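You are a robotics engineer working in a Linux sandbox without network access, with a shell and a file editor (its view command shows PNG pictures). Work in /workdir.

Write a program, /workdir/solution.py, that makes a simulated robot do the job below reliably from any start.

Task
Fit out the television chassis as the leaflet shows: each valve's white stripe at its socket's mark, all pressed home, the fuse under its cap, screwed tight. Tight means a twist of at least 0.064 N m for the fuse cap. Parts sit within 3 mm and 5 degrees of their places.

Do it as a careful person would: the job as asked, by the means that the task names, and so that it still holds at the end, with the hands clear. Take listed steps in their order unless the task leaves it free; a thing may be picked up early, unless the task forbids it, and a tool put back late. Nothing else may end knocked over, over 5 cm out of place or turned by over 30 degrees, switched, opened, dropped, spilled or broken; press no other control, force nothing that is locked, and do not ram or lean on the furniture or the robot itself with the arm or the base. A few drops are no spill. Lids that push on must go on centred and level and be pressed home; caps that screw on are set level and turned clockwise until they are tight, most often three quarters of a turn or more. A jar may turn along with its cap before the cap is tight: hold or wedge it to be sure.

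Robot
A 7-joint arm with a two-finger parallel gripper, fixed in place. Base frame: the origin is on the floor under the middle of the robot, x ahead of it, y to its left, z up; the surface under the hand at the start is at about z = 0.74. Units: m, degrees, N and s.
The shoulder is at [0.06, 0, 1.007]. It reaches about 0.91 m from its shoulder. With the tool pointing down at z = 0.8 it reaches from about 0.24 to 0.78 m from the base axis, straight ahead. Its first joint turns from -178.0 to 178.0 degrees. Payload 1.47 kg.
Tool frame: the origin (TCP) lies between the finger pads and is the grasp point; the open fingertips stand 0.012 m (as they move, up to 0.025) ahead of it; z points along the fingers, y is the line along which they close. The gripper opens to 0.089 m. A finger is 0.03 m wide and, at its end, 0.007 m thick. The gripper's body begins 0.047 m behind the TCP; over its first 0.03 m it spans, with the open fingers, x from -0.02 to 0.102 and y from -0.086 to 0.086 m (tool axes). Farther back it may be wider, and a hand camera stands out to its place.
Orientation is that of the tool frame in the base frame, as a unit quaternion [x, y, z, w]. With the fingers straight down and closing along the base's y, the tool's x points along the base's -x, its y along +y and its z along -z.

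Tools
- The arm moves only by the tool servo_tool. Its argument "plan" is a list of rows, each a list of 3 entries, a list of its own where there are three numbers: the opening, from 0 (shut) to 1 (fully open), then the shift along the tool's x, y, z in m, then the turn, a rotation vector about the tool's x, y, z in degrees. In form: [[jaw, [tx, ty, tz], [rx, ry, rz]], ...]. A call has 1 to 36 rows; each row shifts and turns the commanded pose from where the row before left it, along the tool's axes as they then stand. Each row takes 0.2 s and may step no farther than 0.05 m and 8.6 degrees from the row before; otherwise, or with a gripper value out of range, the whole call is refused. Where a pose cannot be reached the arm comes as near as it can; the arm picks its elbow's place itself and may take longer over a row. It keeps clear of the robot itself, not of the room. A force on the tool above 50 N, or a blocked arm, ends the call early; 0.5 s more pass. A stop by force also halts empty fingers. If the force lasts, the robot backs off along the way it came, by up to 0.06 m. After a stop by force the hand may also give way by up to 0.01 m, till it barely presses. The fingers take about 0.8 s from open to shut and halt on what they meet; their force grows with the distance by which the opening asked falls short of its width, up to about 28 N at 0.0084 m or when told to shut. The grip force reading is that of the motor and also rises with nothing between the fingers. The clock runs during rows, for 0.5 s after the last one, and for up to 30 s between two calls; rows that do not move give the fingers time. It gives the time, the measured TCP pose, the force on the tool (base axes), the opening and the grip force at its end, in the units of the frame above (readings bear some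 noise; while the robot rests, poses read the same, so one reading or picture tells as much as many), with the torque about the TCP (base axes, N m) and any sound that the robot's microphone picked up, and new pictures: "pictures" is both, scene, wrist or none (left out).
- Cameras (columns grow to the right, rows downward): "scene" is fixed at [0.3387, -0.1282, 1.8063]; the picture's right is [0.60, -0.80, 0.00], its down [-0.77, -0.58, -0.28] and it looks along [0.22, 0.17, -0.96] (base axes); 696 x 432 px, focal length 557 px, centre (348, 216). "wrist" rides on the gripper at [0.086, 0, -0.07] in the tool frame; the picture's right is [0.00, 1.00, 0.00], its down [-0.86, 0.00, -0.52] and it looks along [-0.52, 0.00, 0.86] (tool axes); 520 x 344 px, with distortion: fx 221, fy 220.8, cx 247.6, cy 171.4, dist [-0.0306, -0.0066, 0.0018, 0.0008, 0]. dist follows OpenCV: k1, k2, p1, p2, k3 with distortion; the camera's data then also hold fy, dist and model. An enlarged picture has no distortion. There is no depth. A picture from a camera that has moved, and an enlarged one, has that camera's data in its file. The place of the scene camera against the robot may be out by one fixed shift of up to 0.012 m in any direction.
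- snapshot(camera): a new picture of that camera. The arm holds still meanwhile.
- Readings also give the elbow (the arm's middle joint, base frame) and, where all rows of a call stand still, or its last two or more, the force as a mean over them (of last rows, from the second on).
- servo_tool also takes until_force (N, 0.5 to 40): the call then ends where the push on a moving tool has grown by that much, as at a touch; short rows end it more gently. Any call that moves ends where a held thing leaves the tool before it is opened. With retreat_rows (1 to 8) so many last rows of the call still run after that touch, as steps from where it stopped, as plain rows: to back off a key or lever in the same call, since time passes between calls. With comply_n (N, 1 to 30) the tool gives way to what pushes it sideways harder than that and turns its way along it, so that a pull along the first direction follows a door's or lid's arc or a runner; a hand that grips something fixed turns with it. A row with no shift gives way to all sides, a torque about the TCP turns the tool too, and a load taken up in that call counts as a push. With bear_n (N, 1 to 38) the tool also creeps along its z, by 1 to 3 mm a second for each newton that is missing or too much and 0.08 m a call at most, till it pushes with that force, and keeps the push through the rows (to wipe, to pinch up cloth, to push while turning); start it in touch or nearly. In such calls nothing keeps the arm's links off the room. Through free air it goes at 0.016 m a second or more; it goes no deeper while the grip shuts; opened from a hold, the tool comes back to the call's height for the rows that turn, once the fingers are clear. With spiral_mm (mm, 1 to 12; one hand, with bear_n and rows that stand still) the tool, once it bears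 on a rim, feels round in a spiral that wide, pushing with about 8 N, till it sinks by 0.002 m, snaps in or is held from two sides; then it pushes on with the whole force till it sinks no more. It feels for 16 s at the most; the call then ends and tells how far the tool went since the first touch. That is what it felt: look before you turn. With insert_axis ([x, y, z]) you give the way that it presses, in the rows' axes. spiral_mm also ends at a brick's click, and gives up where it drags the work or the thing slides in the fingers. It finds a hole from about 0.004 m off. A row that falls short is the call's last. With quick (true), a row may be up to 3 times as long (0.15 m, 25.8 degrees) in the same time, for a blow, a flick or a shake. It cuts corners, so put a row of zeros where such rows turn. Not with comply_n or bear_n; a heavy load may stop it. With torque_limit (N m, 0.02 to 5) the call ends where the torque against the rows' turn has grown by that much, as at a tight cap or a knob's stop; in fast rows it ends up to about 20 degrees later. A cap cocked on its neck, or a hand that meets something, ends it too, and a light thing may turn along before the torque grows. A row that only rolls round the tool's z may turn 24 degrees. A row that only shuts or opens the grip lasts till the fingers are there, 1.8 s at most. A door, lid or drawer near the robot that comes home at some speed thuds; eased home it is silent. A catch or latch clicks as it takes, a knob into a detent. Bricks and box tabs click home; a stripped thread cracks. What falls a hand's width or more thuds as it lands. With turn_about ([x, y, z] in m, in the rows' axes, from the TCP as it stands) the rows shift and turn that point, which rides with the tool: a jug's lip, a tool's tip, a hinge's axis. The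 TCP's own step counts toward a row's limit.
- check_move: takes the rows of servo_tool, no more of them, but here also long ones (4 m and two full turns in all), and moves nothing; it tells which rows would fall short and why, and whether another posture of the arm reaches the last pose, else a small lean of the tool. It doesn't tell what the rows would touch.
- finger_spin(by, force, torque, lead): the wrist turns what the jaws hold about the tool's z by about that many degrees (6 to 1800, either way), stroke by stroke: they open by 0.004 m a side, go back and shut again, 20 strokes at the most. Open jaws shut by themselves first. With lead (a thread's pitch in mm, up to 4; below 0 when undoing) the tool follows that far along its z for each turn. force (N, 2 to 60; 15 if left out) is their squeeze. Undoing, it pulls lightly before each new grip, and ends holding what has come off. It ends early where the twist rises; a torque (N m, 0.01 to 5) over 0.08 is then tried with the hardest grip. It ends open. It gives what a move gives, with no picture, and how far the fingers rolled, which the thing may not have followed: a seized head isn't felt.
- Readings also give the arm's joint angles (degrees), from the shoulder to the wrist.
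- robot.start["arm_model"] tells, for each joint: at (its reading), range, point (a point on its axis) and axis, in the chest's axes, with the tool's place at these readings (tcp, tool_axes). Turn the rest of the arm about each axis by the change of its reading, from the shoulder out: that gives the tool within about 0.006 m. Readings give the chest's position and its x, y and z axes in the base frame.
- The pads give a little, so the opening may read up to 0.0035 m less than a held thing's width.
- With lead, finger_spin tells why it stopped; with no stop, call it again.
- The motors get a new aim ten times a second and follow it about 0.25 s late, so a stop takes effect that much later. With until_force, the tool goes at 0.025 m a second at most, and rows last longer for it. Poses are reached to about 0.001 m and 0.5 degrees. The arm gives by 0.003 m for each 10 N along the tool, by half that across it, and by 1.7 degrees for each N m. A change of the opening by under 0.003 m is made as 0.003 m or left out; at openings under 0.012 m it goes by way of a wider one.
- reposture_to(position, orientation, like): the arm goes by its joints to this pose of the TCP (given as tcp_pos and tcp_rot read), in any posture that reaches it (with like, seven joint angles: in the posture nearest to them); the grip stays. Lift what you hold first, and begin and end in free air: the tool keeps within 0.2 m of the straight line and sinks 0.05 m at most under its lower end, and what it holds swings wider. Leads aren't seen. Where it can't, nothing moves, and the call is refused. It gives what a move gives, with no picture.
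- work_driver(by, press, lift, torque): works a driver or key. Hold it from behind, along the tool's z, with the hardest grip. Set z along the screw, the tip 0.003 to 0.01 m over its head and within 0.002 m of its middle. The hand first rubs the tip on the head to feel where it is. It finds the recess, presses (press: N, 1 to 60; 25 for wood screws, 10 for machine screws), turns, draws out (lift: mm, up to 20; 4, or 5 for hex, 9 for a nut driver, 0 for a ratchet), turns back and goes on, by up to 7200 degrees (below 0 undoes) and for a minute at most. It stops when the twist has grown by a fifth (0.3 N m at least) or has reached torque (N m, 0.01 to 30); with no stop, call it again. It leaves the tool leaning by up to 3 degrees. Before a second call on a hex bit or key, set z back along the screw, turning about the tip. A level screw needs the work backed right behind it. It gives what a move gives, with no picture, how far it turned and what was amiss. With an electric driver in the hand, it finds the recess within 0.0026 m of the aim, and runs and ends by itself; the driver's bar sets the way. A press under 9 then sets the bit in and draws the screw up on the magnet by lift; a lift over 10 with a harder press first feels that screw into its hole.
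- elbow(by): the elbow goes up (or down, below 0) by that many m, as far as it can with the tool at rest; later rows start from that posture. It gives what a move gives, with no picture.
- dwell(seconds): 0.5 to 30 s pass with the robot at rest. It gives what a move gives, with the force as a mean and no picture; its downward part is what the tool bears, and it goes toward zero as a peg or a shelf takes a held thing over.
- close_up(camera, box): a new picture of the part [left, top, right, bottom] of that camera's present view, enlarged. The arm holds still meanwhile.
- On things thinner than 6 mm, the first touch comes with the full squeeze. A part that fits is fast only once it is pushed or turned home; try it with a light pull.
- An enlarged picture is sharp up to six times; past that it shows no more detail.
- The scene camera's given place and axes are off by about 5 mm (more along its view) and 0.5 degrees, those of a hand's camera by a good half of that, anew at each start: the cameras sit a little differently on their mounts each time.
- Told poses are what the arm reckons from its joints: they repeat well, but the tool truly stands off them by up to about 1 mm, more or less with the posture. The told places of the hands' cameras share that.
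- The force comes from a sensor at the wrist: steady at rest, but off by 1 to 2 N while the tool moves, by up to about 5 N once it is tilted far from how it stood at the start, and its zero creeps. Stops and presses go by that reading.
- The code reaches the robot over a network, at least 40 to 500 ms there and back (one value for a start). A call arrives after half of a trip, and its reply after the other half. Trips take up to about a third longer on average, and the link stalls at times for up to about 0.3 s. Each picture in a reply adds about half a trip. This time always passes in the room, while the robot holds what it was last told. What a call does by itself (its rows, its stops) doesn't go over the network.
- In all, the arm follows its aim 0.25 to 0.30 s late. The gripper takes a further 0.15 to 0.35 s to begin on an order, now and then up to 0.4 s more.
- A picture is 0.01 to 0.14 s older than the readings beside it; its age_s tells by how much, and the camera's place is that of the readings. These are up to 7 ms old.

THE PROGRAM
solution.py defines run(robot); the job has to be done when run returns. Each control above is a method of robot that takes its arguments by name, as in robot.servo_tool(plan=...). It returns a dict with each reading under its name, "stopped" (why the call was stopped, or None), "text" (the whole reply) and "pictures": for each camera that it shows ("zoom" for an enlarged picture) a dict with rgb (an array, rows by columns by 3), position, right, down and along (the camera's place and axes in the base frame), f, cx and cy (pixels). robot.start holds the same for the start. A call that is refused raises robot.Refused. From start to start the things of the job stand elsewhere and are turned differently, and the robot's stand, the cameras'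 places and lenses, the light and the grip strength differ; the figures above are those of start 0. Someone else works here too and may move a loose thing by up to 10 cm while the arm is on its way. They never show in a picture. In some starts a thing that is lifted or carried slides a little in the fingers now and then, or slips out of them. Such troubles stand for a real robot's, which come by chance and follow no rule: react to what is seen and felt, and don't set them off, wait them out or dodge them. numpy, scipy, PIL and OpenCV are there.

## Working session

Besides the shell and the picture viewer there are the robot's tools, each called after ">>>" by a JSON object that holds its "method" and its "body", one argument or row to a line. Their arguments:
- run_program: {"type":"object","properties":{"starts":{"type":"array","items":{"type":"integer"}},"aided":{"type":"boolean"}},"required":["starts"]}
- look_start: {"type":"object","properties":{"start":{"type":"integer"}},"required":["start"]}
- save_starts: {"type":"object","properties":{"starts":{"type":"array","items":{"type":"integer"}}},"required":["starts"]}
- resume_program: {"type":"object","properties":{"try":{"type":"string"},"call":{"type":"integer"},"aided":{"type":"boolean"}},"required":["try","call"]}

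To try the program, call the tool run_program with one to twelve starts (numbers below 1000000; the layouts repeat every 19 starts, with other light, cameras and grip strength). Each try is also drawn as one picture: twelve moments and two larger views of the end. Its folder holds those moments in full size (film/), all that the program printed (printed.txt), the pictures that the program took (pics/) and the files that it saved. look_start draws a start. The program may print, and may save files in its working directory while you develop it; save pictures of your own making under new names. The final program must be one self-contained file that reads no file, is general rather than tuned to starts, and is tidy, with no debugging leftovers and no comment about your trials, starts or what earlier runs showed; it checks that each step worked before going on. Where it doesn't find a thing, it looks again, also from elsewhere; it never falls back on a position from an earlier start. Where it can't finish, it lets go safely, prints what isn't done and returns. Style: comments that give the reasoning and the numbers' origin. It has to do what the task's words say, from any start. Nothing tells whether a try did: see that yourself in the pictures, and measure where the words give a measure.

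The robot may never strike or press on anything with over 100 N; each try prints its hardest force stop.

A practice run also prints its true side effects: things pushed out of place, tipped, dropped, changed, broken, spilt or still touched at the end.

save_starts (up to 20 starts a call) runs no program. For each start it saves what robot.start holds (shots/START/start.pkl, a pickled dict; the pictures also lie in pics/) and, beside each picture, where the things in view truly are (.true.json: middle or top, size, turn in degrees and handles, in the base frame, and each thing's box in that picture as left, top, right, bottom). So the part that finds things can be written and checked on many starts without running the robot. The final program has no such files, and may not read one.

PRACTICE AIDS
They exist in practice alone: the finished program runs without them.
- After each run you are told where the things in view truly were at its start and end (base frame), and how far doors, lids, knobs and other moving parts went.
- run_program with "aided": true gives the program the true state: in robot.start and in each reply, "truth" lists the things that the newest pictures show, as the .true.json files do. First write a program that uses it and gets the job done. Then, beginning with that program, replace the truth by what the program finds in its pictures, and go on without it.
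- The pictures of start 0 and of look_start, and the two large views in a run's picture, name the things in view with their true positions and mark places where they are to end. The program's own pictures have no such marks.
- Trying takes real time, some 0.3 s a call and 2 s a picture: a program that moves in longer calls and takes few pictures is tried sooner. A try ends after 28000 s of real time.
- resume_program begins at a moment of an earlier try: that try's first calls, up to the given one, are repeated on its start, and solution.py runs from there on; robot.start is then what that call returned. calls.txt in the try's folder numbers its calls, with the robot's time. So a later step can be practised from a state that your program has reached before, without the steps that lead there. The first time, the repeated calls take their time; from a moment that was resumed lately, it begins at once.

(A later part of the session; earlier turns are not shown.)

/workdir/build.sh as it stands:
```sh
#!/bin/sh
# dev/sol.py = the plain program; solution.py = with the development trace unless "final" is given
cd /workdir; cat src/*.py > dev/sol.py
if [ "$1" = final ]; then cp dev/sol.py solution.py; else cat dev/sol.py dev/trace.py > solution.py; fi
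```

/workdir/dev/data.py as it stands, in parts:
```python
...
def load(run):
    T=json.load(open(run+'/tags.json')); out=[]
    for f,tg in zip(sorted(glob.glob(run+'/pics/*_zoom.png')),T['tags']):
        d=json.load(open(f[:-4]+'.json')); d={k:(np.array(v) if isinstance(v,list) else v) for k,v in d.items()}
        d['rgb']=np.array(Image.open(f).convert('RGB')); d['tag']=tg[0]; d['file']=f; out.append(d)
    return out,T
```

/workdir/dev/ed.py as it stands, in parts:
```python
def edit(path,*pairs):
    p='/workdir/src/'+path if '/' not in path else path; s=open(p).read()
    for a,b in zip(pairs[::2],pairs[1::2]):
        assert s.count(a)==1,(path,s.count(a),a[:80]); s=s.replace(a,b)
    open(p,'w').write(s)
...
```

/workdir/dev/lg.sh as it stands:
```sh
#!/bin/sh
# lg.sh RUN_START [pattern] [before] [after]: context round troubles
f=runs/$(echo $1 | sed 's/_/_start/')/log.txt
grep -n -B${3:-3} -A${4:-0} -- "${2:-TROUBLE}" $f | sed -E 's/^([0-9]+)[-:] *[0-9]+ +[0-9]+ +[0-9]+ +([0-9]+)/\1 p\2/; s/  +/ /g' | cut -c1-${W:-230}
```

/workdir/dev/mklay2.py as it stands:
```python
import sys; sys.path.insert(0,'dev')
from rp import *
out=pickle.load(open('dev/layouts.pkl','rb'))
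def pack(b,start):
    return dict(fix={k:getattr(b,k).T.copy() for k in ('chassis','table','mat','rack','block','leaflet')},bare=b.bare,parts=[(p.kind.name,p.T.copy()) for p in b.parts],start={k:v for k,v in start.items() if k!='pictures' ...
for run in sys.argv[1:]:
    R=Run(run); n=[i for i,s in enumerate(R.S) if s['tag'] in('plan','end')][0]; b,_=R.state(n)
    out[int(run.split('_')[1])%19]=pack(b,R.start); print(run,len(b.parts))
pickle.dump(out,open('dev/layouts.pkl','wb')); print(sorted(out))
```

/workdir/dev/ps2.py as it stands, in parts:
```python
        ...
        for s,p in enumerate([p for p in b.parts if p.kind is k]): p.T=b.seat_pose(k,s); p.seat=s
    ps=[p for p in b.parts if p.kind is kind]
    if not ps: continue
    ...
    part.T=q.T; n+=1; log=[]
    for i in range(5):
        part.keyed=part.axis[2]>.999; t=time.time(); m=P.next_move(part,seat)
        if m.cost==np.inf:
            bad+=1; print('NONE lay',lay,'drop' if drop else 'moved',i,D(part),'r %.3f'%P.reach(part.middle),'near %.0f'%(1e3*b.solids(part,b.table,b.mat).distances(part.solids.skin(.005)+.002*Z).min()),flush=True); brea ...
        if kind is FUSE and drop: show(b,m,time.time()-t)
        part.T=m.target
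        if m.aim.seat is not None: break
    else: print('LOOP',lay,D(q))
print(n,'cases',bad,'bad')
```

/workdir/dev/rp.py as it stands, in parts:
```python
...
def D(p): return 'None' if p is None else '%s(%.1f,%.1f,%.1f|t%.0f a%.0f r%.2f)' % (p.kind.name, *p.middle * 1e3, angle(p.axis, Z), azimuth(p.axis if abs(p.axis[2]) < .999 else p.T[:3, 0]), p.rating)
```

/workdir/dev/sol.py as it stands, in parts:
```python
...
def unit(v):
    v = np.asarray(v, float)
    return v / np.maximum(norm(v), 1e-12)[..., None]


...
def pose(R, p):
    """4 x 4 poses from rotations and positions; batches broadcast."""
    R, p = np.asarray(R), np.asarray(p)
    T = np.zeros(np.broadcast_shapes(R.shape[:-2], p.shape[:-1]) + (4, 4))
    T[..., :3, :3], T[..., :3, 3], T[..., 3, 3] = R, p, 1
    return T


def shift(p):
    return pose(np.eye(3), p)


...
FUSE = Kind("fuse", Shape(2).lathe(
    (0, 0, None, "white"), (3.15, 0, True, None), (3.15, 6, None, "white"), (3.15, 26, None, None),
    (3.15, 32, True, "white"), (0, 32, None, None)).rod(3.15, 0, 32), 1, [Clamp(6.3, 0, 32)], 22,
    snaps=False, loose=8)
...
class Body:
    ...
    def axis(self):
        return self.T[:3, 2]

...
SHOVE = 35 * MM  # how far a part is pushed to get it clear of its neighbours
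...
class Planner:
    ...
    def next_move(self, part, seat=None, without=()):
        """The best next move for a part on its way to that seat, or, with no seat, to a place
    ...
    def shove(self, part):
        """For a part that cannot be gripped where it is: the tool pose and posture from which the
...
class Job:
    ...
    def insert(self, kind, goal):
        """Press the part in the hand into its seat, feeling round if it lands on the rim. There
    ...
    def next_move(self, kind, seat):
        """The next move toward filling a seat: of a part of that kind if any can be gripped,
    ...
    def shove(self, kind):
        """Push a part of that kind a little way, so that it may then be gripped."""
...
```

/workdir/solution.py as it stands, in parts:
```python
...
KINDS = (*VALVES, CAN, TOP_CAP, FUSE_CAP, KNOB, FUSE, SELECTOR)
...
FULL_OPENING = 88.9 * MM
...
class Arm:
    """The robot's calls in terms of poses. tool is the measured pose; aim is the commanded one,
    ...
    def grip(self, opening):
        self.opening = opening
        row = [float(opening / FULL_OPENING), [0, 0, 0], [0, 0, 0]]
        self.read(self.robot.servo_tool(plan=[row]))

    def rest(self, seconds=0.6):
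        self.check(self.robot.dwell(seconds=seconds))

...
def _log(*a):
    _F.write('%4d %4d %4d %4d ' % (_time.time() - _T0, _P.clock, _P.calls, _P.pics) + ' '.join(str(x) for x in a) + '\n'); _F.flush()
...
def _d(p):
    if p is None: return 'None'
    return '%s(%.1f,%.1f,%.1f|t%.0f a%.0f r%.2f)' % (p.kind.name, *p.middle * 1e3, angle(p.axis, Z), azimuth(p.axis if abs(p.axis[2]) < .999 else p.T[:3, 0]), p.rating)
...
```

>>> {"method": "run_program", "body": {
  "starts": [5,9,12,14,16],
  "aided": true
}}

```text
start 5: the program ran to its end; ended at 2391 s after 1758 calls; force stops 0; side effects: none; picture: runs/023_start5/film.png
truly, at the start (base frame, m): cartridge fuse middle [0.687, -0.26, 0.764], turned -90.0 degrees; short valve middle [0.496, 0.31, 0.783], turned -90.0 degrees; short valve middle [0.544, 0.43, 0.762], turned -109.0 degrees; short valve middle [0.624, 0.31, 0.783], turned -30.0 degrees; short valve middle [0.422, 0.543, 0.754], turned 122.0 degrees; tall valve middle [0.564, 0.375, 0.794], turned 47.0 degrees; tall valve middle [0.634, 0.495, 0.754], turned -109.0 degrees; fat valve middle [0.688, 0.527, 0.758], turned 53.0 degrees; screening can middle [0.562, -0.137, 0.784], turned -90.0 degrees; screening can middle [0.57, -0.284, 0.767], turned -118.0 degrees; screening can middle [0.712, -0.081, 0.767], turned 126.0 degrees; screening can middle [0.702, 0.057, 0.767], turned 129.0 degrees; valve top cap middle [0.67, -0.227, 0.756], turned 131.0 degrees; round knob middle [0.449, -0.182, 0.755], turned -123.0 degrees; round knob middle [0.537, -0.208, 0.757], turned 0.0 degrees; voltage selector middle [0.738, -0.271, 0.749], turned 70.0 degrees
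truly, at the end (base frame, m): short valve middle [0.563, -0.067, 0.818], turned -90.0 degrees; short valve middle [0.563, 0.067, 0.819], turned -89.0 degrees; short valve middle [0.563, -0.001, 0.818], turned -90.0 degrees; short valve middle [0.563, 0.135, 0.818], turned -89.0 degrees; tall valve middle [0.632, -0.067, 0.83], turned -90.0 degrees; tall valve middle [0.632, -0.001, 0.83], turned -90.0 degrees; fat valve middle [0.631, 0.085, 0.834], turned -89.0 degrees; screening can middle [0.564, 0.067, 0.821], turned -22.0 degrees; screening can middle [0.564, 0.135, 0.821], turned 52.0 degrees; screening can middle [0.564, -0.001, 0.821], turned 45.0 degrees; screening can middle [0.564, -0.067, 0.821], turned -10.0 degrees; valve top cap middle [0.631, 0.085, 0.882], turned -136.0 degrees; round knob middle [0.5, 0.015, 0.798], turned 4.0 degrees; round knob middle [0.5, -0.06, 0.798], turned 16.0 degrees; voltage selector middle [0.5, 0.135, 0.8], turned 90.0 degrees; fuse cap middle [0.511, 0.21, 0.811], turned 106.0 degrees
troubles: the tall valve is not right in its seat; the short valve is not right in its seat; the voltage selector has left the finger
mem 515 MB real 1153 s, clock 2390, calls 1758, pics 372, undone 0

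start 9: the program ran to its end; ended at 2264 s after 1643 calls; force stops 0; side effects: none; picture: runs/023_start9/film.png
truly, at the start (base frame, m): short valve middle [0.471, 0.37, 0.754], turned -178.0 degrees; short valve middle [0.61, 0.43, 0.783], turned -90.0 degrees; short valve middle [0.674, 0.36, 0.783], turned -30.0 degrees; short valve middle [0.391, 0.474, 0.754], turned -170.0 degrees; tall valve middle [0.61, 0.36, 0.794], turned -140.0 degrees; tall valve middle [0.68, 0.482, 0.763], turned -93.0 degrees; fat valve middle [0.767, 0.483, 0.766], turned -145.0 degrees; screening can middle [0.612, -0.087, 0.784], turned -90.0 degrees; screening can middle [0.658, -0.154, 0.767], turned 60.0 degrees; screening can middle [0.682, -0.087, 0.784], turned -90.0 degrees; screening can middle [0.762, -0.002, 0.767], turned 14.0 degrees; valve top cap middle [0.761, -0.135, 0.756], turned -14.0 degrees; round knob middle [0.542, -0.087, 0.757], turned -90.0 degrees; round knob middle [0.526, -0.14, 0.757], turned 152.0 degrees; voltage selector middle [0.631, -0.212, 0.755], turned 19.0 degrees; fuse cap middle [0.546, -0.253, 0.751], turned -2.0 degrees
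truly, at the end (base frame, m): short valve middle [0.614, 0.117, 0.819], turned -90.0 degrees; short valve middle [0.614, -0.017, 0.818], turned -90.0 degrees; short valve middle [0.614, 0.049, 0.819], turned -90.0 degrees; short valve middle [0.614, 0.185, 0.818], turned -90.0 degrees; tall valve middle [0.682, -0.017, 0.83], turned -90.0 degrees; tall valve middle [0.682, 0.049, 0.83], turned -90.0 degrees; fat valve middle [0.682, 0.135, 0.834], turned -90.0 degrees; screening can middle [0.614, -0.017, 0.821], turned -42.0 degrees; screening can middle [0.614, 0.185, 0.821], turned 36.0 degrees; screening can middle [0.614, 0.049, 0.821], turned -1.0 degrees; screening can middle [0.614, 0.117, 0.821], turned 42.0 degrees; valve top cap middle [0.682, 0.135, 0.882], turned 10.0 degrees; round knob middle [0.55, 0.065, 0.798], turned -60.0 degrees; round knob middle [0.55, -0.01, 0.798], turned 164.0 degrees; voltage selector middle [0.55, 0.185, 0.8], turned 90.0 degrees; fuse cap middle [0.561, 0.26, 0.811], turned 60.0 degrees
troubles: 
mem 494 MB real 1108 s, clock 2263, calls 1643, pics 341, undone 0

start 12: the program ran to its end; ended at 2083 s after 1579 calls; force stops 0; side effects: none; picture: runs/023_start12/film.png
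truly, at the start (base frame, m): short valve middle [0.496, 0.31, 0.783], turned -90.0 degrees; short valve middle [0.584, 0.48, 0.754], turned 70.0 degrees; short valve middle [0.624, 0.31, 0.783], turned -30.0 degrees; short valve middle [0.491, 0.479, 0.754], turned -84.0 degrees; tall valve middle [0.56, 0.31, 0.794], turned -140.0 degrees; tall valve middle [0.624, 0.38, 0.794], turned -90.0 degrees; fat valve middle [0.658, 0.524, 0.759], turned -92.0 degrees; screening can middle [0.561, -0.273, 0.767], turned 97.0 degrees; screening can middle [0.846, -0.295, 0.76], turned 171.0 degrees; screening can middle [0.632, -0.137, 0.784], turned -90.0 degrees; screening can middle [0.697, -0.137, 0.784], turned -90.0 degrees; valve top cap middle [0.723, -0.211, 0.756], turned -5.0 degrees; round knob middle [0.619, -0.205, 0.757], turned -162.0 degrees; round knob middle [0.529, -0.212, 0.757], turned -74.0 degrees; voltage selector middle [0.461, -0.149, 0.755], turned -62.0 degrees; fuse cap middle [0.492, -0.258, 0.759], turned 90.0 degrees
truly, at the end (base frame, m): short valve middle [0.564, -0.067, 0.819], turned -90.0 degrees; short valve middle [0.564, 0.067, 0.819], turned -90.0 degrees; short valve middle [0.564, -0.001, 0.819], turned -90.0 degrees; short valve middle [0.564, 0.135, 0.818], turned -90.0 degrees; tall valve middle [0.632, -0.067, 0.83], turned -90.0 degrees; tall valve middle [0.632, -0.001, 0.83], turned -90.0 degrees; fat valve middle [0.632, 0.085, 0.834], turned -91.0 degrees; screening can middle [0.564, 0.067, 0.821], turned 36.0 degrees; screening can middle [0.564, 0.135, 0.821], turned 62.0 degrees; screening can middle [0.564, -0.067, 0.821], turned -49.0 degrees; screening can middle [0.564, -0.001, 0.821], turned -110.0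 degrees; valve top cap middle [0.632, 0.085, 0.882], turned 42.0 degrees; round knob middle [0.5, 0.015, 0.798], turned -99.0 degrees; round knob middle [0.5, -0.06, 0.798], turned -62.0 degrees; voltage selector middle [0.5, 0.135, 0.8], turned 90.0 degrees; fuse cap middle [0.511, 0.21, 0.811], turned 152.0 degrees
troubles: the short valve is not where it was; the short valve has gone
mem 485 MB real 1050 s, clock 2083, calls 1579, pics 338, undone 0

start 14: the program ran to its end; ended at 2561 s after 1668 calls; force stops 0; side effects: none; picture: runs/023_start14/film.png
truly, at the start (base frame, m): cartridge fuse middle [0.737, -0.31, 0.764], turned -90.0 degrees; short valve middle [0.546, 0.26, 0.783], turned -90.0 degrees; short valve middle [0.598, 0.41, 0.754], turned -91.0 degrees; short valve middle [0.674, 0.26, 0.783], turned -30.0 degrees; short valve middle [0.56, 0.382, 0.762], turned 85.0 degrees; tall valve middle [0.61, 0.26, 0.794], turned -140.0 degrees; tall valve middle [0.674, 0.33, 0.794], turned -90.0 degrees; fat valve middle [0.852, 0.378, 0.759], turned -166.0 degrees; screening can middle [0.612, -0.187, 0.784], turned -90.0 degrees; screening can middle [0.588, -0.315, 0.767], turned 33.0 degrees; screening can middle [0.682, -0.187, 0.784], turned -90.0 degrees; screening can middle [0.751, -0.112, 0.767], turned -134.0 degrees; valve top cap middle [0.744, -0.223, 0.756], turned 2.0 degrees; round knob middle [0.542, -0.187, 0.757], turned -90.0 degrees; round knob middle [0.717, -0.359, 0.749], turned -58.0 degrees; voltage selector middle [0.621, -0.247, 0.755], turned -154.0 degrees
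truly, at the end (base frame, m): short valve middle [0.614, -0.117, 0.819], turned -90.0 degrees; short valve middle [0.614, 0.085, 0.818], turned -90.0 degrees; short valve middle [0.614, -0.051, 0.818], turned -90.0 degrees; short valve middle [0.614, 0.017, 0.819], turned -90.0 degrees; tall valve middle [0.682, -0.117, 0.83], turned -90.0 degrees; tall valve middle [0.682, -0.051, 0.83], turned -90.0 degrees; fat valve middle [0.682, 0.035, 0.834], turned -90.0 degrees; screening can middle [0.614, -0.051, 0.821], turned -33.0 degrees; screening can middle [0.615, 0.085, 0.821], turned -30.0 degrees; screening can middle [0.615, 0.017, 0.821], turned -9.0 degrees; screening can middle [0.614, -0.117, 0.821], turned -35.0 degrees; valve top cap middle [0.682, 0.035, 0.882], turned 12.0 degrees; round knob middle [0.55, -0.11, 0.798], turned -92.0 degrees; round knob middle [0.55, -0.035, 0.798], turned -29.0 degrees; voltage selector middle [0.551, 0.085, 0.8], turned 90.0 degrees; fuse cap middle [0.562, 0.16, 0.811], turned 83.0 degrees
troubles: the screening can has gone
mem 495 MB real 1189 s, clock 2560, calls 1668, pics 351, undone 0

start 16: the program ran to its end; ended at 2465 s after 1557 calls; force stops 1, the hardest at 50 N; side effects: none; picture: runs/023_start16/film.png
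truly, at the start (base frame, m): cartridge fuse middle [0.687, -0.31, 0.764], turned -90.0 degrees; short valve middle [0.358, 0.247, 0.754], turned 7.0 degrees; short valve middle [0.56, 0.33, 0.783], turned -90.0 degrees; short valve middle [0.624, 0.26, 0.783], turned -30.0 degrees; short valve middle [0.541, 0.387, 0.762], turned -66.0 degrees; tall valve middle [0.56, 0.26, 0.794], turned -140.0 degrees; tall valve middle [0.628, 0.408, 0.76], turned 151.0 degrees; fat valve middle [0.688, 0.33, 0.799], turned -90.0 degrees; screening can middle [0.519, -0.182, 0.767], turned 163.0 degrees; screening can middle [0.448, -0.332, 0.765], turned -180.0 degrees; screening can middle [0.632, -0.187, 0.784], turned -90.0 degrees; screening can middle [0.7, -0.055, 0.767], turned 112.0 degrees; valve top cap middle [0.708, -0.243, 0.756], turned -163.0 degrees; round knob middle [0.45, -0.197, 0.755], turned -147.0 degrees; round knob middle [0.62, -0.261, 0.757], turned -69.0 degrees; voltage selector middle [0.59, -0.327, 0.755], turned -144.0 degrees
truly, at the end (base frame, m): short valve middle [0.564, 0.017, 0.819], turned -90.0 degrees; short valve middle [0.564, -0.117, 0.818], turned -89.0 degrees; short valve middle [0.564, -0.051, 0.819], turned -90.0 degrees; short valve middle [0.564, 0.085, 0.819], turned -88.0 degrees; tall valve middle [0.632, -0.117, 0.83], turned -90.0 degrees; tall valve middle [0.632, -0.051, 0.83], turned -90.0 degrees; fat valve middle [0.632, 0.035, 0.834], turned -89.0 degrees; screening can middle [0.564, 0.085, 0.821], turned 4.0 degrees; screening can middle [0.564, 0.017, 0.821], turned 66.0 degrees; screening can middle [0.564, -0.051, 0.821], turned -13.0 degrees; screening can middle [0.564, -0.117, 0.821], turned -45.0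 degrees; valve top cap middle [0.632, 0.035, 0.882], turned -147.0 degrees; round knob middle [0.5, -0.11, 0.798], turned 77.0 degrees; round knob middle [0.5, -0.035, 0.798], turned 7.0 degrees; voltage selector middle [0.5, 0.085, 0.8], turned 90.0 degrees; fuse cap middle [0.511, 0.16, 0.811], turned 168.0 degrees
troubles: stopped in row 3: the force on the tool 
mem 496 MB real 1164 s, clock 2464, calls 1557, pics 330, undone 0
```

```bash
cd /workdir; dev/lg.sh 023_16 TROUBLE 7 8; echo; dev/lg.sh 023_5 "left the" 7 8;  echo; dev/lg.sh 023_5 "not right" 9 0 | cut -c1-170
```

```text
80 p144 stripe yaw -89.9 T[ 0.7 -0.8 -0.6] t0 y-90.0
81 p144 plan s61 short valve(559.3,330.8,783.6|t0 a0 r0.60) -> chassis 0 t0 [ 564. -115.3 797.1] w28 cost 0.54 pitch 0 tilt 0/0 roll 0 [33 35 0 95 0 49 18] [-12 18 0 115 0 45 -27] 0.3s
82 p146 picked s62 w 28.7 corr [0. 0. 0.]
83 p147 slid s63 False short valve(564.6,-115.5,854.2|t0 a-0 r0.00) T[ 0.4 -0.5 -0.2] t0 y-90.0
84 p148 chassis s64 [ 0.1 -1. 0. ] [566.1 28.7 785.1] 0.06
85 p149 slid s65 False short valve(564.0,-116.7,834.4|t0 a-0 r0.00) T[ 0. -0.3 -0.4] t0 y-90.0
86 p149 ! servo_tool snap stopped in row 3: the force on the tool passed its limit at 50 N (the readings are from after the stop); the commanded pose is now the measured one [1.3, -0.2, 1.0]
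87 p149 TROUBLE s66 stopped in row 3: the force on the tool passed its limit at 50 N (the readings are from after the stop); the commanded pose is now the measured one 12.4:0 11.1:1 10.1:2 8.1:3 7.4:4 7.1:5 6.8:8 6.6:10 6.4:11 5.2
88 p152 chassis s68 [-0.2 0.4 0. ] [565.9 29.2 785.1] -0.03
89 p152 seat s67 0.6 -0.1 0.5 0.7 short valve(563.3,-115.9,818.5|t1 a-13 r0.60) T[ 0.7 -1.1 -0.5] t0 y-89.0
90 p155 recognise s69 3 short valve(623.5,260.6,783.6|t0 a-176 r0.57) => short valve(623.1,260.7,783.6|t0 a8 r0.59) T[ 0.9 -0.7 -0.6] t0 y-30.0
91 p156 stripe yaw -30.0 T[ 0.9 -0.7 -0.6] t0 y-30.0
92 p156 plan s70 short valve(623.1,260.7,783.6|t0 a60 r0.59) -> chassis 1 t0 [563.9 -49.8 797.1] w28 cost 0.54 pitch 0 tilt 0/0 roll 0 [ 24 39 0 88 0 52 -20] [ -5 16 0 118 0 44 9] 0.3s
93 p158 picked s71 w 28.7 corr [0. 0. 0.]
94 p159 slid s72 False short valve(563.8,-50.5,854.0|t0 a0 r0.00) T[ 0.2 0.5 -1. ] t1 y-90.0
95 p160 chassis s73 [ 0.4 -0.3 0. ] [566.4 28.9 785.1] -0.00

222 p290 ! servo_tool snap None [1.8, -0.3, 16.2]
223 p290 press 11.7:0 10.7:-0 8.5:-0 7.3:0 6.4:0 4.9:-0 3.6:-0 1.4:-0 0.4:-0 -0.3:1 -0.3:3 -0.4:6 -0.4:9 -0.5:11 -0.5:14 -0.6:17 -1.8:16 -2.0:6 -2.0:3 -2.0:-1 lat 1.5 off [ 0.4 -0.4]
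224 p293 chassis s171 [0.4 0. 0. ] [566. 78.7 784.2] -0.03
225 p293 seat s170 0.5 -0.2 0.8 0.0 screening can(563.6,135.8,821.1|t1 a-3 r0.49) T[ 0.4 -0.8 -0.1] t0 y52.0
226 p296 recognise s172 3 voltage selector(738.5,-270.2,749.2|t90 a-20 r0.72) => voltage selector(739.2,-270.2,749.2|t90 a-20 r0.72) T[-0.2 -0.8 -0.2] t97 y70.0
227 p296 plan s173 voltage selector(739.2,-270.2,749.2|t90 a-20 r0.72) -> rack None t90 [532.7 390.3 768.2] w28 cost 8.65 pitch 105 tilt 15/15 roll 0 [-21 58 0 65 0 40 -1] [ 37 46 0 76 9 69 -147] 5.8s
228 p298 picked s174 w 28.5 corr [0. 0. 0.]
229 p298 ! reposture_to None the held thing left the tool; the commanded pose is now the measured one [-0.5, -0.4, 0.1]
230 p298 TROUBLE s175 the voltage selector has left the fingers 
231 p303 collect s176
232 p306 recognise s177 3 voltage selector(535.1,394.6,769.1|t89 a-179 r0.59) => voltage selector(535.3,394.1,768.2|t90 a-180 r0.68) T[ 0.7 -0.1 -0.2] t90 y-90.0
233 p306 collected; missing []
234 p309 recognise s178 3 voltage selector(535.3,394.1,768.2|t90 a-180 r0.68) => voltage selector(534.9,394.1,768.2|t90 a-180 r0.67) T[ 1.1 -0.1 -0.2] t90 y-90.0
235 p309 plan s179 voltage selector(534.9,394.1,768.2|t90 a-180 r0.67) -> chassis 0 t0 [500. 135.7 795.2] w28 cost 5.53 pitch 23 tilt 67/23 roll 0 [ 64 59 0 101 73 -60 -20] [ 14 2 0 149 -40 8 -126] 1.9s
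236 p311 picked s180 w 28.1 corr [0. 0. 0.]
237 p312 slid s181 False voltage selector(500.3,135.9,830.1|t0 a180 r0.00) T[-0.3 0.1 -1.1] t0 y90.0
238 p313 chassis s182 [ 0.4 -0.3 0. ] [566.4 78.4 784.2] -0.06

37 p97 plan s29 tall valve(563.5,375.3,793.7|t0 a137 r0.62) -> chassis 0 t0 [632.6 -66.5 796.2] w29 cost 0.49 pitch 0 tilt 0/0 roll 0 [ 36 39 0 85 0 54 -40] [-6 27 0 99 0
38 p99 picked s30 w 28.9 corr [0. 0. 0.]
39 p100 slid s31 False tall valve(632.9,-66.1,863.7|t0 a-0 r0.00) T[0.1 0.1 0.3] t0 y-83.0
40 p101 chassis s32 [0.4 0.2 0. ] [567. 78.7 784.2] -0.07
41 p102 slid s33 False tall valve(632.5,-66.1,843.9|t0 a-0 r0.00) T[-0.5 0.1 0.1] t0 y-83.0
42 p102 ! servo_tool snap None [2.6, -0.1, 15.6]
43 p102 press 11.8:0 11.1:1 10.1:2 9.2:3 8.8:5 6.8:5 6.6:6 6.3:7 6.0:9 5.2:11 4.9:13 4.5:14 4.2:16 4.0:17 3.7:19 -0.1:16 0.1:6 0.1:3 0.1:1 lat 3.0 off [ 0.4 -0.8]
44 p105 chassis s35 [-0.3 -0.1 0. ] [566.7 78.6 784.2] 0.02
45 p105 seat s34 0.2 0.2 0.9 8.3 tall valve(632.7,-66.6,828.9|t1 a-7 r0.62) T[ 0.3 -0.4 1.1] t1 y-82.0
46 p105 TROUBLE s36 the tall valve is not right in its seat 
--
157 p223 plan s119 short valve(495.8,311.2,782.7|t0 a-87 r0.62) -> chassis 3 t0 [564.2 135.6 796.2] w28 cost 0.56 pitch 0 tilt 0/0 roll 0 [ 35 24 0 112 0 42 32] [ 15 19 0
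158 p225 picked s120 w 28.9 corr [0. 0. 0.]
159 p226 slid s121 False short valve(564.6,135.8,868.2|t0 a-0 r0.00) T[ 0.4 0.2 -0.2] t0 y-84.0
160 p227 chassis s122 [-0.2 -0. 0. ] [565.9 78.6 784.2] -0.08
161 p228 slid s123 False short valve(563.9,135.6,833.0|t0 a-0 r0.00) T[0.1 0.4 0. ] t0 y-84.0
162 p228 ! servo_tool snap None [3.4, 0.4, 12.5]
163 p228 press 11.9:0 11.4:1 10.1:2 9.2:3 8.1:3 7.3:4 7.0:6 6.6:9 6.4:10 5.7:12 5.2:14 5.0:15 4.7:17 0.6:13 0.6:4 0.6:2 lat 4.1 off [ 0.3 -0.5]
164 p231 chassis s125 [ 0.2 -0. 0. ] [566.2 78.5 784.2] 0.01
165 p231 seat s124 0.5 0.9 0.4 6.1 short valve(563.6,135.5,818.7|t0 a-11 r0.62) T[ 0.4 -0.5 0.3] t1 y-84.0
166 p231 TROUBLE s126 the short valve is not right in its seat 
```

```bash
cd /workdir; grep -ho "passed its limit at [0-9]* N" runs/0{1[5-9],2*}*/log.txt | sort | uniq -c; python3 - <<'E'
import sys; sys.path.insert(0,'dev'); from ed import *
edit('dev/ps2.py','''    for i in range(5):
        part.keyed=part.axis[2]>.999; t=time.time(); m=P.next_move(part,seat)
        if m.cost==np.inf:
''','''    for i in range(12):
        part.keyed=part.axis[2]>.999; t=time.time(); m=P.next_move(part,seat)
        if m.cost==np.inf:
            s=P.shove(part)
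            if s:
                b.doubted.append(part.middle); part.T=shift(SHOVE*unit(s[2]))@part.T; log.append('shove'); continue
''','''        if m.aim.seat is not None: break
''','''        log.append('%.1f'%m.cost)
        if m.aim.seat is not None:
            if 'shove' in log: print('ok',lay,D(q),log,flush=True)
            break
''','print(\'LOOP\',lay,D(q))','print(\'LOOP\',lay,D(q),log)',"if kind is FUSE and drop: show","if 0: show","ps=[p for p in b.parts if p.kind is kind]","ps=[p for p in b.parts if p.kind is kind][:kind.count]")
E
export OMP_NUM_THREADS=1; python3 dev/mklay2.py 023_14 | head -1; (timeout 570 python3 dev/ps2.py 1 480 > /tmp/a.txt 2>&1 & timeout 570 python3 dev/ps2.py 2 480 > /tmp/b.txt 2>&1; wait); cat /tmp/a.txt /tmp/b.txt
```

```text
      6 passed its limit at 50 N
023_14 17
NONE lay 0 drop 2 top cap(655.7,42.7,793.8|t90 a-130 r0.00) r 0.597 near 2
ok 8 top cap(592.0,-88.6,793.2|t90 a-93 r0.00) ['shove', 'shove', 'shove', 'shove', '7.7', '5.5']
ok 2 fuse(652.4,-324.1,750.9|t90 a139 r0.00) ['shove', 'shove', 'shove', 'shove', 'shove', 'shove', 'shove', '5.5']
NONE lay 7 drop 0 top cap(645.8,25.8,793.6|t90 a100 r0.00) r 0.586 near 2
24 cases 2 bad
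NONE lay 9 drop 0 top cap(726.5,41.4,756.6|t90 a156 r0.00) r 0.668 near 4
NONE lay 11 drop 0 fuse(607.7,107.8,786.6|t90 a115 r0.00) r 0.558 near 2
NONE lay 5 drop 0 voltage selector(579.0,29.4,791.4|t90 a161 r0.00) r 0.520 near 0
NONE lay 13 drop 0 fuse(560.0,175.0,788.5|t90 a4 r0.00) r 0.529 near 2
NONE lay 15 drop 0 fuse(587.6,-223.4,750.4|t90 a-59 r0.00) r 0.573 near 19
NONE lay 16 drop 1 top cap(577.8,-182.0,756.3|t90 a25 r0.00) r 0.549 near 7
ok 15 fuse cap(515.5,-155.6,795.2|t90 a132 r0.00) ['shove', '5.5', '1.5']
NONE lay 11 drop 0 voltage selector(597.5,23.8,790.5|t90 a-79 r0.00) r 0.538 near 2
NONE lay 5 drop 0 fuse(535.9,-109.3,750.5|t90 a93 r0.00) r 0.488 near 5
ok 5 voltage selector(830.2,-261.3,746.4|t90 a-57 r0.00) ['shove', '13.3', '7.5']
58 cases 8 bad
```

```bash
cd /workdir; cat > dev/sabotage.py <<'E'


# ---- development only: drop parts on purpose
_rng = np.random.default_rng(); _LEFT = [KINDS[k] for k in _rng.permutation(len(KINDS))[:4]] + [FUSE]
_plain_hop = Arm.hop
def _drop_hop(s, joints, target=None, splits=3):
    if s.load and s.load.part.kind in _LEFT and target is not None and _rng.random() < 0.7:
        kind = s.load.part.kind
        while kind in _LEFT: _LEFT.remove(kind)
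        _plain_hop(s, s.joints + _rng.choice([0.05, _rng.random(), 1]) * (joints - s.joints))
        s.robot.servo_tool(plan=[[min(1, (s.load.width + 0.012) / FULL_OPENING), [0, 0, 0], [0, 0, 0]]])
        _log('SABOTAGE', _d(s.held)); s.grip(0); s.rest()
    return _plain_hop(s, joints, target, splits)
Arm.hop = _drop_hop
E
./build.sh; cat dev/sabotage.py >> solution.py
```

```text
(no output)
```

>>> {"method": "run_program", "body": {
  "starts": [17,18,48,49,53],
  "aided": true
}}

```text
start 17: the program ran to its end; ended at 4060 s after 2607 calls; force stops 0; side effects: none; picture: runs/024_start17/film.png
truly, at the start (base frame, m): short valve middle [0.496, 0.31, 0.783], turned -90.0 degrees; short valve middle [0.56, 0.38, 0.783], turned -90.0 degrees; short valve middle [0.624, 0.31, 0.783], turned -30.0 degrees; short valve middle [0.554, 0.556, 0.754], turned 76.0 degrees; tall valve middle [0.56, 0.31, 0.794], turned -140.0 degrees; tall valve middle [0.624, 0.38, 0.794], turned -90.0 degrees; fat valve middle [0.688, 0.38, 0.799], turned -90.0 degrees; screening can middle [0.567, -0.292, 0.767], turned -90.0 degrees; screening can middle [0.608, -0.195, 0.767], turned 128.0 degrees; screening can middle [0.632, -0.137, 0.784], turned -90.0 degrees; screening can middle [0.697, -0.137, 0.784], turned -90.0 degrees; valve top cap middle [0.662, -0.192, 0.756], turned -30.0 degrees; round knob middle [0.484, -0.148, 0.757], turned 177.0 degrees; round knob middle [0.509, -0.226, 0.757], turned -170.0 degrees; voltage selector middle [0.628, -0.304, 0.751], turned 98.0 degrees; fuse cap middle [0.43, -0.286, 0.751], turned -95.0 degrees
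truly, at the end (base frame, m): cartridge fuse middle [0.491, 0.253, 0.751], turned 70.0 degrees; short valve middle [0.564, -0.067, 0.819], turned -89.0 degrees; short valve middle [0.564, -0.001, 0.819], turned -90.0 degrees; short valve middle [0.564, 0.067, 0.819], turned -90.0 degrees; short valve middle [0.564, 0.135, 0.819], turned -89.0 degrees; tall valve middle [0.632, -0.067, 0.83], turned -90.0 degrees; tall valve middle [0.632, -0.001, 0.83], turned -90.0 degrees; fat valve middle [0.632, 0.085, 0.834], turned -89.0 degrees; screening can middle [0.564, 0.067, 0.821], turned 59.0 degrees; screening can middle [0.564, -0.001, 0.821], turned 10.0 degrees; screening can middle [0.564, 0.135, 0.821], turned -24.0 degrees; screening can middle [0.564, -0.067, 0.821], turned -81.0 degrees; valve top cap middle [0.632, 0.085, 0.882], turned 68.0 degrees; round knob middle [0.484, -0.148, 0.757], turned 177.0 degrees; round knob middle [0.572, -0.218, 0.757], turned -154.0 degrees; voltage selector middle [0.5, 0.135, 0.8], turned 90.0 degrees
not done: fuse
not done: fuse cap
not done: knob
troubles: the fat valve has left the fingers; the screening can has left the fingers; the fuse has left the fingers; the fuse has gone; the fuse has gone; the fuse has gone; the fuse has gone; the fuse has gone
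mem 627 MB real 2294 s, clock 4059, calls 2607, pics 647, undone 4

start 18: the program ran to its end; ended at 5882 s after 3820 calls; force stops 0; side effects: none; picture: runs/024_start18/film.png
truly, at the start (base frame, m): cartridge fuse middle [0.737, -0.26, 0.764], turned -90.0 degrees; short valve middle [0.546, 0.31, 0.783], turned -90.0 degrees; short valve middle [0.61, 0.38, 0.783], turned -90.0 degrees; short valve middle [0.674, 0.31, 0.783], turned -30.0 degrees; short valve middle [0.565, 0.52, 0.754], turned -103.0 degrees; tall valve middle [0.61, 0.31, 0.794], turned -140.0 degrees; tall valve middle [0.624, 0.494, 0.755], turned -63.0 degrees; fat valve middle [0.71, 0.434, 0.767], turned -73.0 degrees; screening can middle [0.612, -0.137, 0.784], turned -90.0 degrees; screening can middle [0.614, -0.279, 0.767], turned -105.0 degrees; screening can middle [0.682, -0.137, 0.784], turned -90.0 degrees; screening can middle [0.757, -0.011, 0.767], turned -56.0 degrees; valve top cap middle [0.74, -0.219, 0.756], turned 132.0 degrees; round knob middle [0.536, -0.305, 0.749], turned -46.0 degrees; round knob middle [0.554, -0.145, 0.757], turned 160.0 degrees; voltage selector middle [0.611, -0.222, 0.755], turned -98.0 degrees
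truly, at the end (base frame, m): cartridge fuse middle [0.561, 0.21, 0.8], turned -163.0 degrees; short valve middle [0.614, 0.135, 0.819], turned -89.0 degrees; short valve middle [0.614, -0.067, 0.818], turned -90.0 degrees; short valve middle [0.614, -0.001, 0.819], turned -90.0 degrees; short valve middle [0.614, 0.067, 0.819], turned -90.0 degrees; tall valve middle [0.682, -0.067, 0.83], turned -90.0 degrees; tall valve middle [0.682, -0.001, 0.83], turned -90.0 degrees; fat valve middle [0.682, 0.085, 0.834], turned -90.0 degrees; screening can middle [0.614, -0.001, 0.821], turned -89.0 degrees; screening can middle [0.614, 0.135, 0.821], turned -35.0 degrees; screening can middle [0.614, 0.067, 0.821], turned -2.0 degrees; screening can middle [0.614, -0.067, 0.821], turned 2.0 degrees; valve top cap middle [0.682, 0.085, 0.882], turned -34.0 degrees; round knob middle [0.536, -0.305, 0.749], turned -46.0 degrees; round knob middle [0.554, -0.145, 0.757], turned 160.0 degrees; voltage selector middle [0.55, 0.135, 0.8], turned -90.0 degrees
not done: fuse
not done: fuse cap
not done: knob
troubles: the top cap has left the fingers; the top cap has gone; the short valve has left the fingers; the short valve does not come down freel; the voltage selector has left the finger; the fuse has left the fingers; the fuse has gone; the fuse has gone; the fingers did not close on the fuse; the fuse has gone; the fuse has gone; the fuse has gone
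mem 695 MB real 3741 s, clock 5882, calls 3820, pics 956, undone 4

start 48: the program ran to its end; ended at 3603 s after 2079 calls; force stops 0; side effects: none; picture: runs/024_start48/film.png
truly, at the start (base frame, m): cartridge fuse middle [0.687, -0.36, 0.764], turned -90.0 degrees; short valve middle [0.466, 0.167, 0.762], turned 105.0 degrees; short valve middle [0.564, 0.382, 0.754], turned 83.0 degrees; short valve middle [0.624, 0.21, 0.783], turned -30.0 degrees; short valve middle [0.491, 0.438, 0.754], turned 66.0 degrees; tall valve middle [0.56, 0.21, 0.794], turned -140.0 degrees; tall valve middle [0.648, 0.329, 0.763], turned -96.0 degrees; fat valve middle [0.743, 0.334, 0.761], turned -18.0 degrees; screening can middle [0.562, -0.237, 0.784], turned -90.0 degrees; screening can middle [0.554, -0.387, 0.767], turned -88.0 degrees; screening can middle [0.705, -0.095, 0.767], turned 155.0 degrees; screening can middle [0.697, -0.237, 0.784], turned -90.0 degrees; valve top cap middle [0.718, -0.326, 0.756], turned -139.0 degrees; round knob middle [0.656, -0.286, 0.757], turned -96.0 degrees; round knob middle [0.547, -0.288, 0.757], turned -174.0 degrees; voltage selector middle [0.588, -0.29, 0.755], turned -110.0 degrees
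truly, at the end (base frame, m): short valve middle [0.564, -0.166, 0.819], turned -90.0 degrees; short valve middle [0.564, -0.033, 0.819], turned -89.0 degrees; short valve middle [0.564, 0.036, 0.819], turned -90.0 degrees; short valve middle [0.564, -0.101, 0.819], turned -89.0 degrees; tall valve middle [0.632, -0.167, 0.83], turned -90.0 degrees; tall valve middle [0.632, -0.101, 0.83], turned -89.0 degrees; fat valve middle [0.632, -0.015, 0.834], turned -88.0 degrees; screening can middle [0.564, -0.166, 0.821], turned -44.0 degrees; screening can middle [0.564, 0.036, 0.821], turned -9.0 degrees; screening can middle [0.564, -0.032, 0.821], turned -150.0 degrees; screening can middle [0.564, -0.1, 0.821], turned -76.0 degrees; valve top cap middle [0.632, -0.015, 0.882], turned -164.0 degrees; round knob middle [0.5, -0.084, 0.798], turned -118.0 degrees; round knob middle [0.5, -0.159, 0.798], turned -155.0 degrees; voltage selector middle [0.5, 0.036, 0.8], turned -90.0 degrees; fuse cap middle [0.511, 0.111, 0.811], turned 158.0 degrees
troubles: the screening can has left the fingers; the fat valve has left the fingers; the fat valve has swung round in the fin; the fat valve has swung round in the fin; the short valve has left the fingers; the short valve is not right in its seat; the knob has left the fingers
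mem 583 MB real 1958 s, clock 3602, calls 2079, pics 454, undone 0

start 49: the program ran to its end; ended at 2878 s after 1977 calls; force stops 0; side effects: none; picture: runs/024_start49/film.png
truly, at the start (base frame, m): short valve middle [0.496, 0.31, 0.783], turned -90.0 degrees; short valve middle [0.56, 0.38, 0.783], turned -90.0 degrees; short valve middle [0.624, 0.31, 0.783], turned -30.0 degrees; short valve middle [0.504, 0.434, 0.762], turned -86.0 degrees; tall valve middle [0.56, 0.31, 0.794], turned -140.0 degrees; tall valve middle [0.66, 0.524, 0.755], turned -111.0 degrees; fat valve middle [0.71, 0.465, 0.762], turned 32.0 degrees; screening can middle [0.494, -0.165, 0.767], turned -9.0 degrees; screening can middle [0.562, -0.268, 0.767], turned 87.0 degrees; screening can middle [0.712, -0.081, 0.767], turned -139.0 degrees; screening can middle [0.709, 0.049, 0.767], turned 173.0 degrees; valve top cap middle [0.679, -0.16, 0.756], turned 37.0 degrees; round knob middle [0.733, -0.217, 0.756], turned -171.0 degrees; round knob middle [0.669, -0.309, 0.749], turned 81.0 degrees; voltage selector middle [0.663, -0.199, 0.755], turned 5.0 degrees; fuse cap middle [0.467, -0.218, 0.759], turned 54.0 degrees
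truly, at the end (base frame, m): short valve middle [0.564, -0.067, 0.819], turned -90.0 degrees; short valve middle [0.564, -0.001, 0.819], turned -90.0 degrees; short valve middle [0.564, 0.067, 0.819], turned -90.0 degrees; short valve middle [0.564, 0.135, 0.819], turned -89.0 degrees; tall valve middle [0.632, -0.067, 0.83], turned -90.0 degrees; tall valve middle [0.632, -0.001, 0.83], turned -90.0 degrees; fat valve middle [0.632, 0.085, 0.834], turned -90.0 degrees; screening can middle [0.564, -0.001, 0.821], turned -32.0 degrees; screening can middle [0.564, 0.067, 0.821], turned -7.0 degrees; screening can middle [0.564, 0.135, 0.821], turned -2.0 degrees; screening can middle [0.565, -0.067, 0.821], turned 46.0 degrees; valve top cap middle [0.632, 0.085, 0.882], turned 65.0 degrees; round knob middle [0.5, 0.015, 0.798], turned -166.0 degrees; round knob middle [0.501, -0.06, 0.798], turned 175.0 degrees; voltage selector middle [0.5, 0.134, 0.8], turned 90.0 degrees; fuse cap middle [0.511, 0.21, 0.811], turned 121.0 degrees
troubles: the screening can does not come down fre; the fuse has left the fingers; the fuse cap has left the fingers; the knob has left the fingers
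mem 666 MB real 1586 s, clock 2877, calls 1977, pics 435, undone 0

start 53: the program ran to its end; ended at 8013 s after 4727 calls; force stops 0; side effects: none; picture: runs/024_start53/film.png
truly, at the start (base frame, m): short valve middle [0.496, 0.21, 0.783], turned -90.0 degrees; short valve middle [0.605, 0.397, 0.754], turned -132.0 degrees; short valve middle [0.624, 0.21, 0.783], turned -30.0 degrees; short valve middle [0.431, 0.247, 0.754], turned 173.0 degrees; tall valve middle [0.56, 0.21, 0.794], turned -140.0 degrees; tall valve middle [0.624, 0.28, 0.794], turned -90.0 degrees; fat valve middle [0.688, 0.28, 0.799], turned -90.0 degrees; screening can middle [0.562, -0.237, 0.784], turned -90.0 degrees; screening can middle [0.614, -0.419, 0.759], turned -98.0 degrees; screening can middle [0.712, -0.171, 0.767], turned 15.0 degrees; screening can middle [0.668, -0.236, 0.767], turned 111.0 degrees; valve top cap middle [0.722, -0.325, 0.756], turned 116.0 degrees; round knob middle [0.451, -0.226, 0.755], turned 86.0 degrees; round knob middle [0.636, -0.306, 0.757], turned -96.0 degrees; voltage selector middle [0.543, -0.358, 0.755], turned -53.0 degrees; fuse cap middle [0.492, -0.358, 0.759], turned 90.0 degrees
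truly, at the end (base frame, m): cartridge fuse middle [0.51, 0.112, 0.8], turned 62.0 degrees; short valve middle [0.563, -0.166, 0.819], turned -90.0 degrees; short valve middle [0.563, 0.036, 0.818], turned -90.0 degrees; short valve middle [0.563, -0.1, 0.818], turned -90.0 degrees; short valve middle [0.567, -0.031, 0.82], turned -88.0 degrees; tall valve middle [0.632, -0.166, 0.83], turned -90.0 degrees; tall valve middle [0.631, -0.1, 0.83], turned -90.0 degrees; fat valve middle [0.631, -0.014, 0.834], turned -90.0 degrees; screening can middle [0.564, -0.166, 0.821], turned -57.0 degrees; screening can middle [0.564, 0.036, 0.821], turned -19.0 degrees; screening can middle [0.565, -0.031, 0.822], turned -99.0 degrees; screening can middle [0.564, -0.1, 0.821], turned 1.0 degrees; valve top cap middle [0.631, -0.014, 0.882], turned 112.0 degrees; round knob middle [0.449, -0.226, 0.755], turned 90.0 degrees; round knob middle [0.636, -0.305, 0.757], turned -96.0 degrees; voltage selector middle [0.5, 0.036, 0.8], turned 90.0 degrees
not done: fuse
not done: fuse cap
not done: knob
troubles: the tall valve has left the fingers; the screening can does not come down fre; the screening can has left the fingers; the held thing left the tool; the comman; the screening can does not come down fre; the screening can does not come down fre; the screening can does not come down fre; the screening can does not come down fre; the screening can does not come down fre; the screening can does not co
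mem 855 MB real 3880 s, clock 8012, calls 4727, pics 1174, undone 4
```

```bash
cd /workdir; cat > dev/seg.sh <<'E'
#!/bin/sh
# seg.sh RUN_START pattern before after [nth]
f=runs/$(echo $1 | sed 's/_/_start/')/log.txt
n=$(grep -n -- "$2" $f | sed -n "${5:-1}p" | cut -d: -f1)
sed -n "$((n-$3)),$((n+$4))p" $f | sed -E 's/^ *[0-9]+ +[0-9]+ +[0-9]+ +([0-9]+)/p\1/; s/  +/ /g; s/screening //g; s/voltage //g; s/; the commanded pose.*\[/ [/; s/the force on the tool changed by as much as was asked/TOUCH/' | cut -c1-${W:-170}
E
chmod +x dev/seg.sh; dev/seg.sh 024_18 "SABOTAGE fuse" 2 34; echo; dev/seg.sh 024_17 "SABOTAGE fuse" 0 22
```

```text
p416 plan s250 fuse(736.8,-259.1,763.0|t0 a13 r0.47) -> chassis 0 t0 [561.4 210.9 785. ] w6 cost 3.10 pitch 23 tilt 22/23 roll 0 [-14 61 0 53 -25 61 -91] [23 40 0 78 -2 8
p418 picked s251 w 6.4 corr [0. 0. 0.]
p418 SABOTAGE fuse(560.9,210.4,843.3|t0 a-45 r0.00)
p418 TROUBLE s252 the fuse has left the fingers 
p423 collect s253
p426 recognise s254 3 fuse(675.6,-259.4,763.0|t0 a0 r0.00) => None 
p429 recognise s255 3 fuse(737.6,-259.4,763.0|t0 a0 r0.00) => None 
p429 collected; missing ['fuse']
p450 collect s256
p453 recognise s257 3 fuse(675.6,-259.4,763.0|t0 a0 r0.00) => None 
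p456 recognise s258 3 fuse(737.6,-259.4,763.0|t0 a0 r0.00) => None 
p459 recognise s259 3 fuse(594.3,-79.7,791.1|t0 a-1 r0.40) => fuse(584.2,-90.5,783.1|t90 a-180 r0.50) T[-23.2 300.5 16.9] t0 y-163.0
p462 recognise s260 3 fuse(584.2,-90.5,783.1|t90 a-180 r0.50) => fuse(585.2,-91.3,787.6|t67 a179 r0.53) T[-24.2 301.3 12.4] t0 y-163.0
p462 collected; missing []
p465 recognise s261 3 fuse(585.2,-91.3,787.6|t67 a179 r0.53) => fuse(604.2,-91.2,797.2|t52 a179 r0.48) T[-43.2 301.2 2.8] t0 y-163.0
p468 recognise s262 3 fuse(604.2,-91.2,797.2|t52 a179 r0.48) => fuse(629.6,-91.4,795.1|t60 a178 r0.51) T[-68.6 301.4 4.9] t0 y-163.0
p468 plan s263 NONE fuse(629.6,-91.4,795.1|t60 a178 r0.51) 6.8s
p468 plan s264 NONE fuse(629.6,-91.4,795.1|t60 a178 r0.51) 6.7s
p468 plan s265 NONE fuse(629.6,-91.4,795.1|t60 a178 r0.51) 6.9s
p468 plan s266 NONE fuse(629.6,-91.4,795.1|t60 a178 r0.51) 6.7s
p468 shove fuse(629.6,-91.4,795.1|t60 a178 r0.51) (array([ 667.1, -110.2, 805.9]), np.float64(39.999999999999986), array([-23.1, 52.4, -0. , 70.2, 37.1, 78.4, -37.6]), ar
p471 recognise s267 3 fuse(594.6,-91.4,795.1|t60 a178 r0.51) => fuse(617.8,-91.4,783.8|t81 a2 r0.55) T[-56.8 301.4 16.2] t0 y-163.0
p474 recognise s268 3 fuse(617.8,-91.4,783.8|t81 a2 r0.55) => fuse(628.0,-92.8,763.1|t19 a170 r0.45) T[-67. 302.8 36.9] t0 y-163.0
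p474 plan s269 NONE fuse(628.0,-92.8,763.1|t19 a170 r0.45) 7.9s
p474 plan s270 NONE fuse(628.0,-92.8,763.1|t19 a170 r0.45) 8.1s
p474 plan s271 NONE fuse(628.0,-92.8,763.1|t19 a170 r0.45) 8.2s
p474 plan s272 NONE fuse(628.0,-92.8,763.1|t19 a170 r0.45) 8.4s
p474 shove fuse(628.0,-92.8,763.1|t19 a170 r0.45) None
p477 recognise s273 3 fuse(628.0,-92.8,763.1|t19 a170 r0.45) => None 
p482 collect s274
p485 recognise s275 3 fuse(675.6,-259.4,763.0|t0 a0 r0.00) => None 
p488 recognise s276 3 fuse(737.6,-259.4,763.0|t0 a0 r0.00) => None 
p491 recognise s277 3 fuse(649.7,0.0,785.0|t92 a178 r0.26) => None 
p491 collected; missing ['fuse']
p491 TROUBLE s278 the fuse has gone 
p496 collect s279
p499 recognise s280 3 fuse(675.6,-259.4,763.0|t0 a0 r0.00) => None 

p338 SABOTAGE fuse(533.0,222.9,998.1|t17 a-154 r0.00)
p338 TROUBLE s176 the fuse has left the fingers 
p343 collect s177
p346 recognise s178 3 fuse(625.8,-259.1,763.5|t0 a0 r0.00) => None 
p349 recognise s179 3 fuse(687.8,-258.9,763.5|t0 a0 r0.00) => None 
p352 recognise s180 3 fuse(532.7,237.7,787.1|t95 a83 r0.55) => fuse(532.8,238.2,788.6|t77 a-98 r0.73) T[ 0.2 -1.2 -1.6] t90 y-8.0
p352 collected; missing []
p355 recognise s181 3 fuse(532.8,238.2,788.6|t77 a-98 r0.73) => fuse(532.6,238.0,787.6|t90 a-99 r0.72) T[ 0.4 -1. -0.6] t90 y-8.0
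p355 plan s182 NONE fuse(532.6,238.0,787.6|t90 a-99 r0.72) 11.0s
p355 plan s183 NONE fuse(532.6,238.0,787.6|t90 a-99 r0.72) 10.5s
p355 plan s184 NONE fuse(532.6,238.0,787.6|t90 a-99 r0.72) 10.7s
p355 plan s185 NONE fuse(532.6,238.0,787.6|t90 a-99 r0.72) 11.9s
p355 shove fuse(532.6,238.0,787.6|t90 a-99 r0.72) (array([542.4, 201.4, 811.7]), np.float64(0.0), array([ 22.7, 22. , 0. , 115.5, 0. , 42.4, -82.3]), array([-12.2, 45.4, 
p358 recognise s186 3 fuse(523.5,271.9,787.6|t90 a-99 r0.72) => fuse(527.0,277.0,762.3|t41 a-74 r0.46) T[ 4. -11. -5.3] t116 y62.0
p361 recognise s187 3 fuse(527.0,277.0,762.3|t41 a-74 r0.46) => fuse(530.4,265.7,749.2|t69 a107 r0.66) T[0.6 0.3 7.8] t116 y62.0
p361 plan s188 NONE fuse(530.4,265.7,749.2|t69 a107 r0.66) 8.6s
p361 plan s189 NONE fuse(530.4,265.7,749.2|t69 a107 r0.66) 8.9s
p361 plan s190 NONE fuse(530.4,265.7,749.2|t69 a107 r0.66) 10.9s
p361 plan s191 NONE fuse(530.4,265.7,749.2|t69 a107 r0.66) 10.5s
p361 shove fuse(530.4,265.7,749.2|t69 a107 r0.66) None
p364 recognise s192 3 fuse(530.4,265.7,749.2|t69 a107 r0.66) => fuse(529.8,267.5,756.2|t69 a108 r0.69) T[ 1.2 -1.5 0.8] t116 y62.0
p364 plan s193 NONE fuse(529.8,267.5,756.2|t69 a108 r0.69) 10.1s
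p364 plan s194 NONE fuse(529.8,267.5,756.2|t69 a108 r0.69) 9.8s
```

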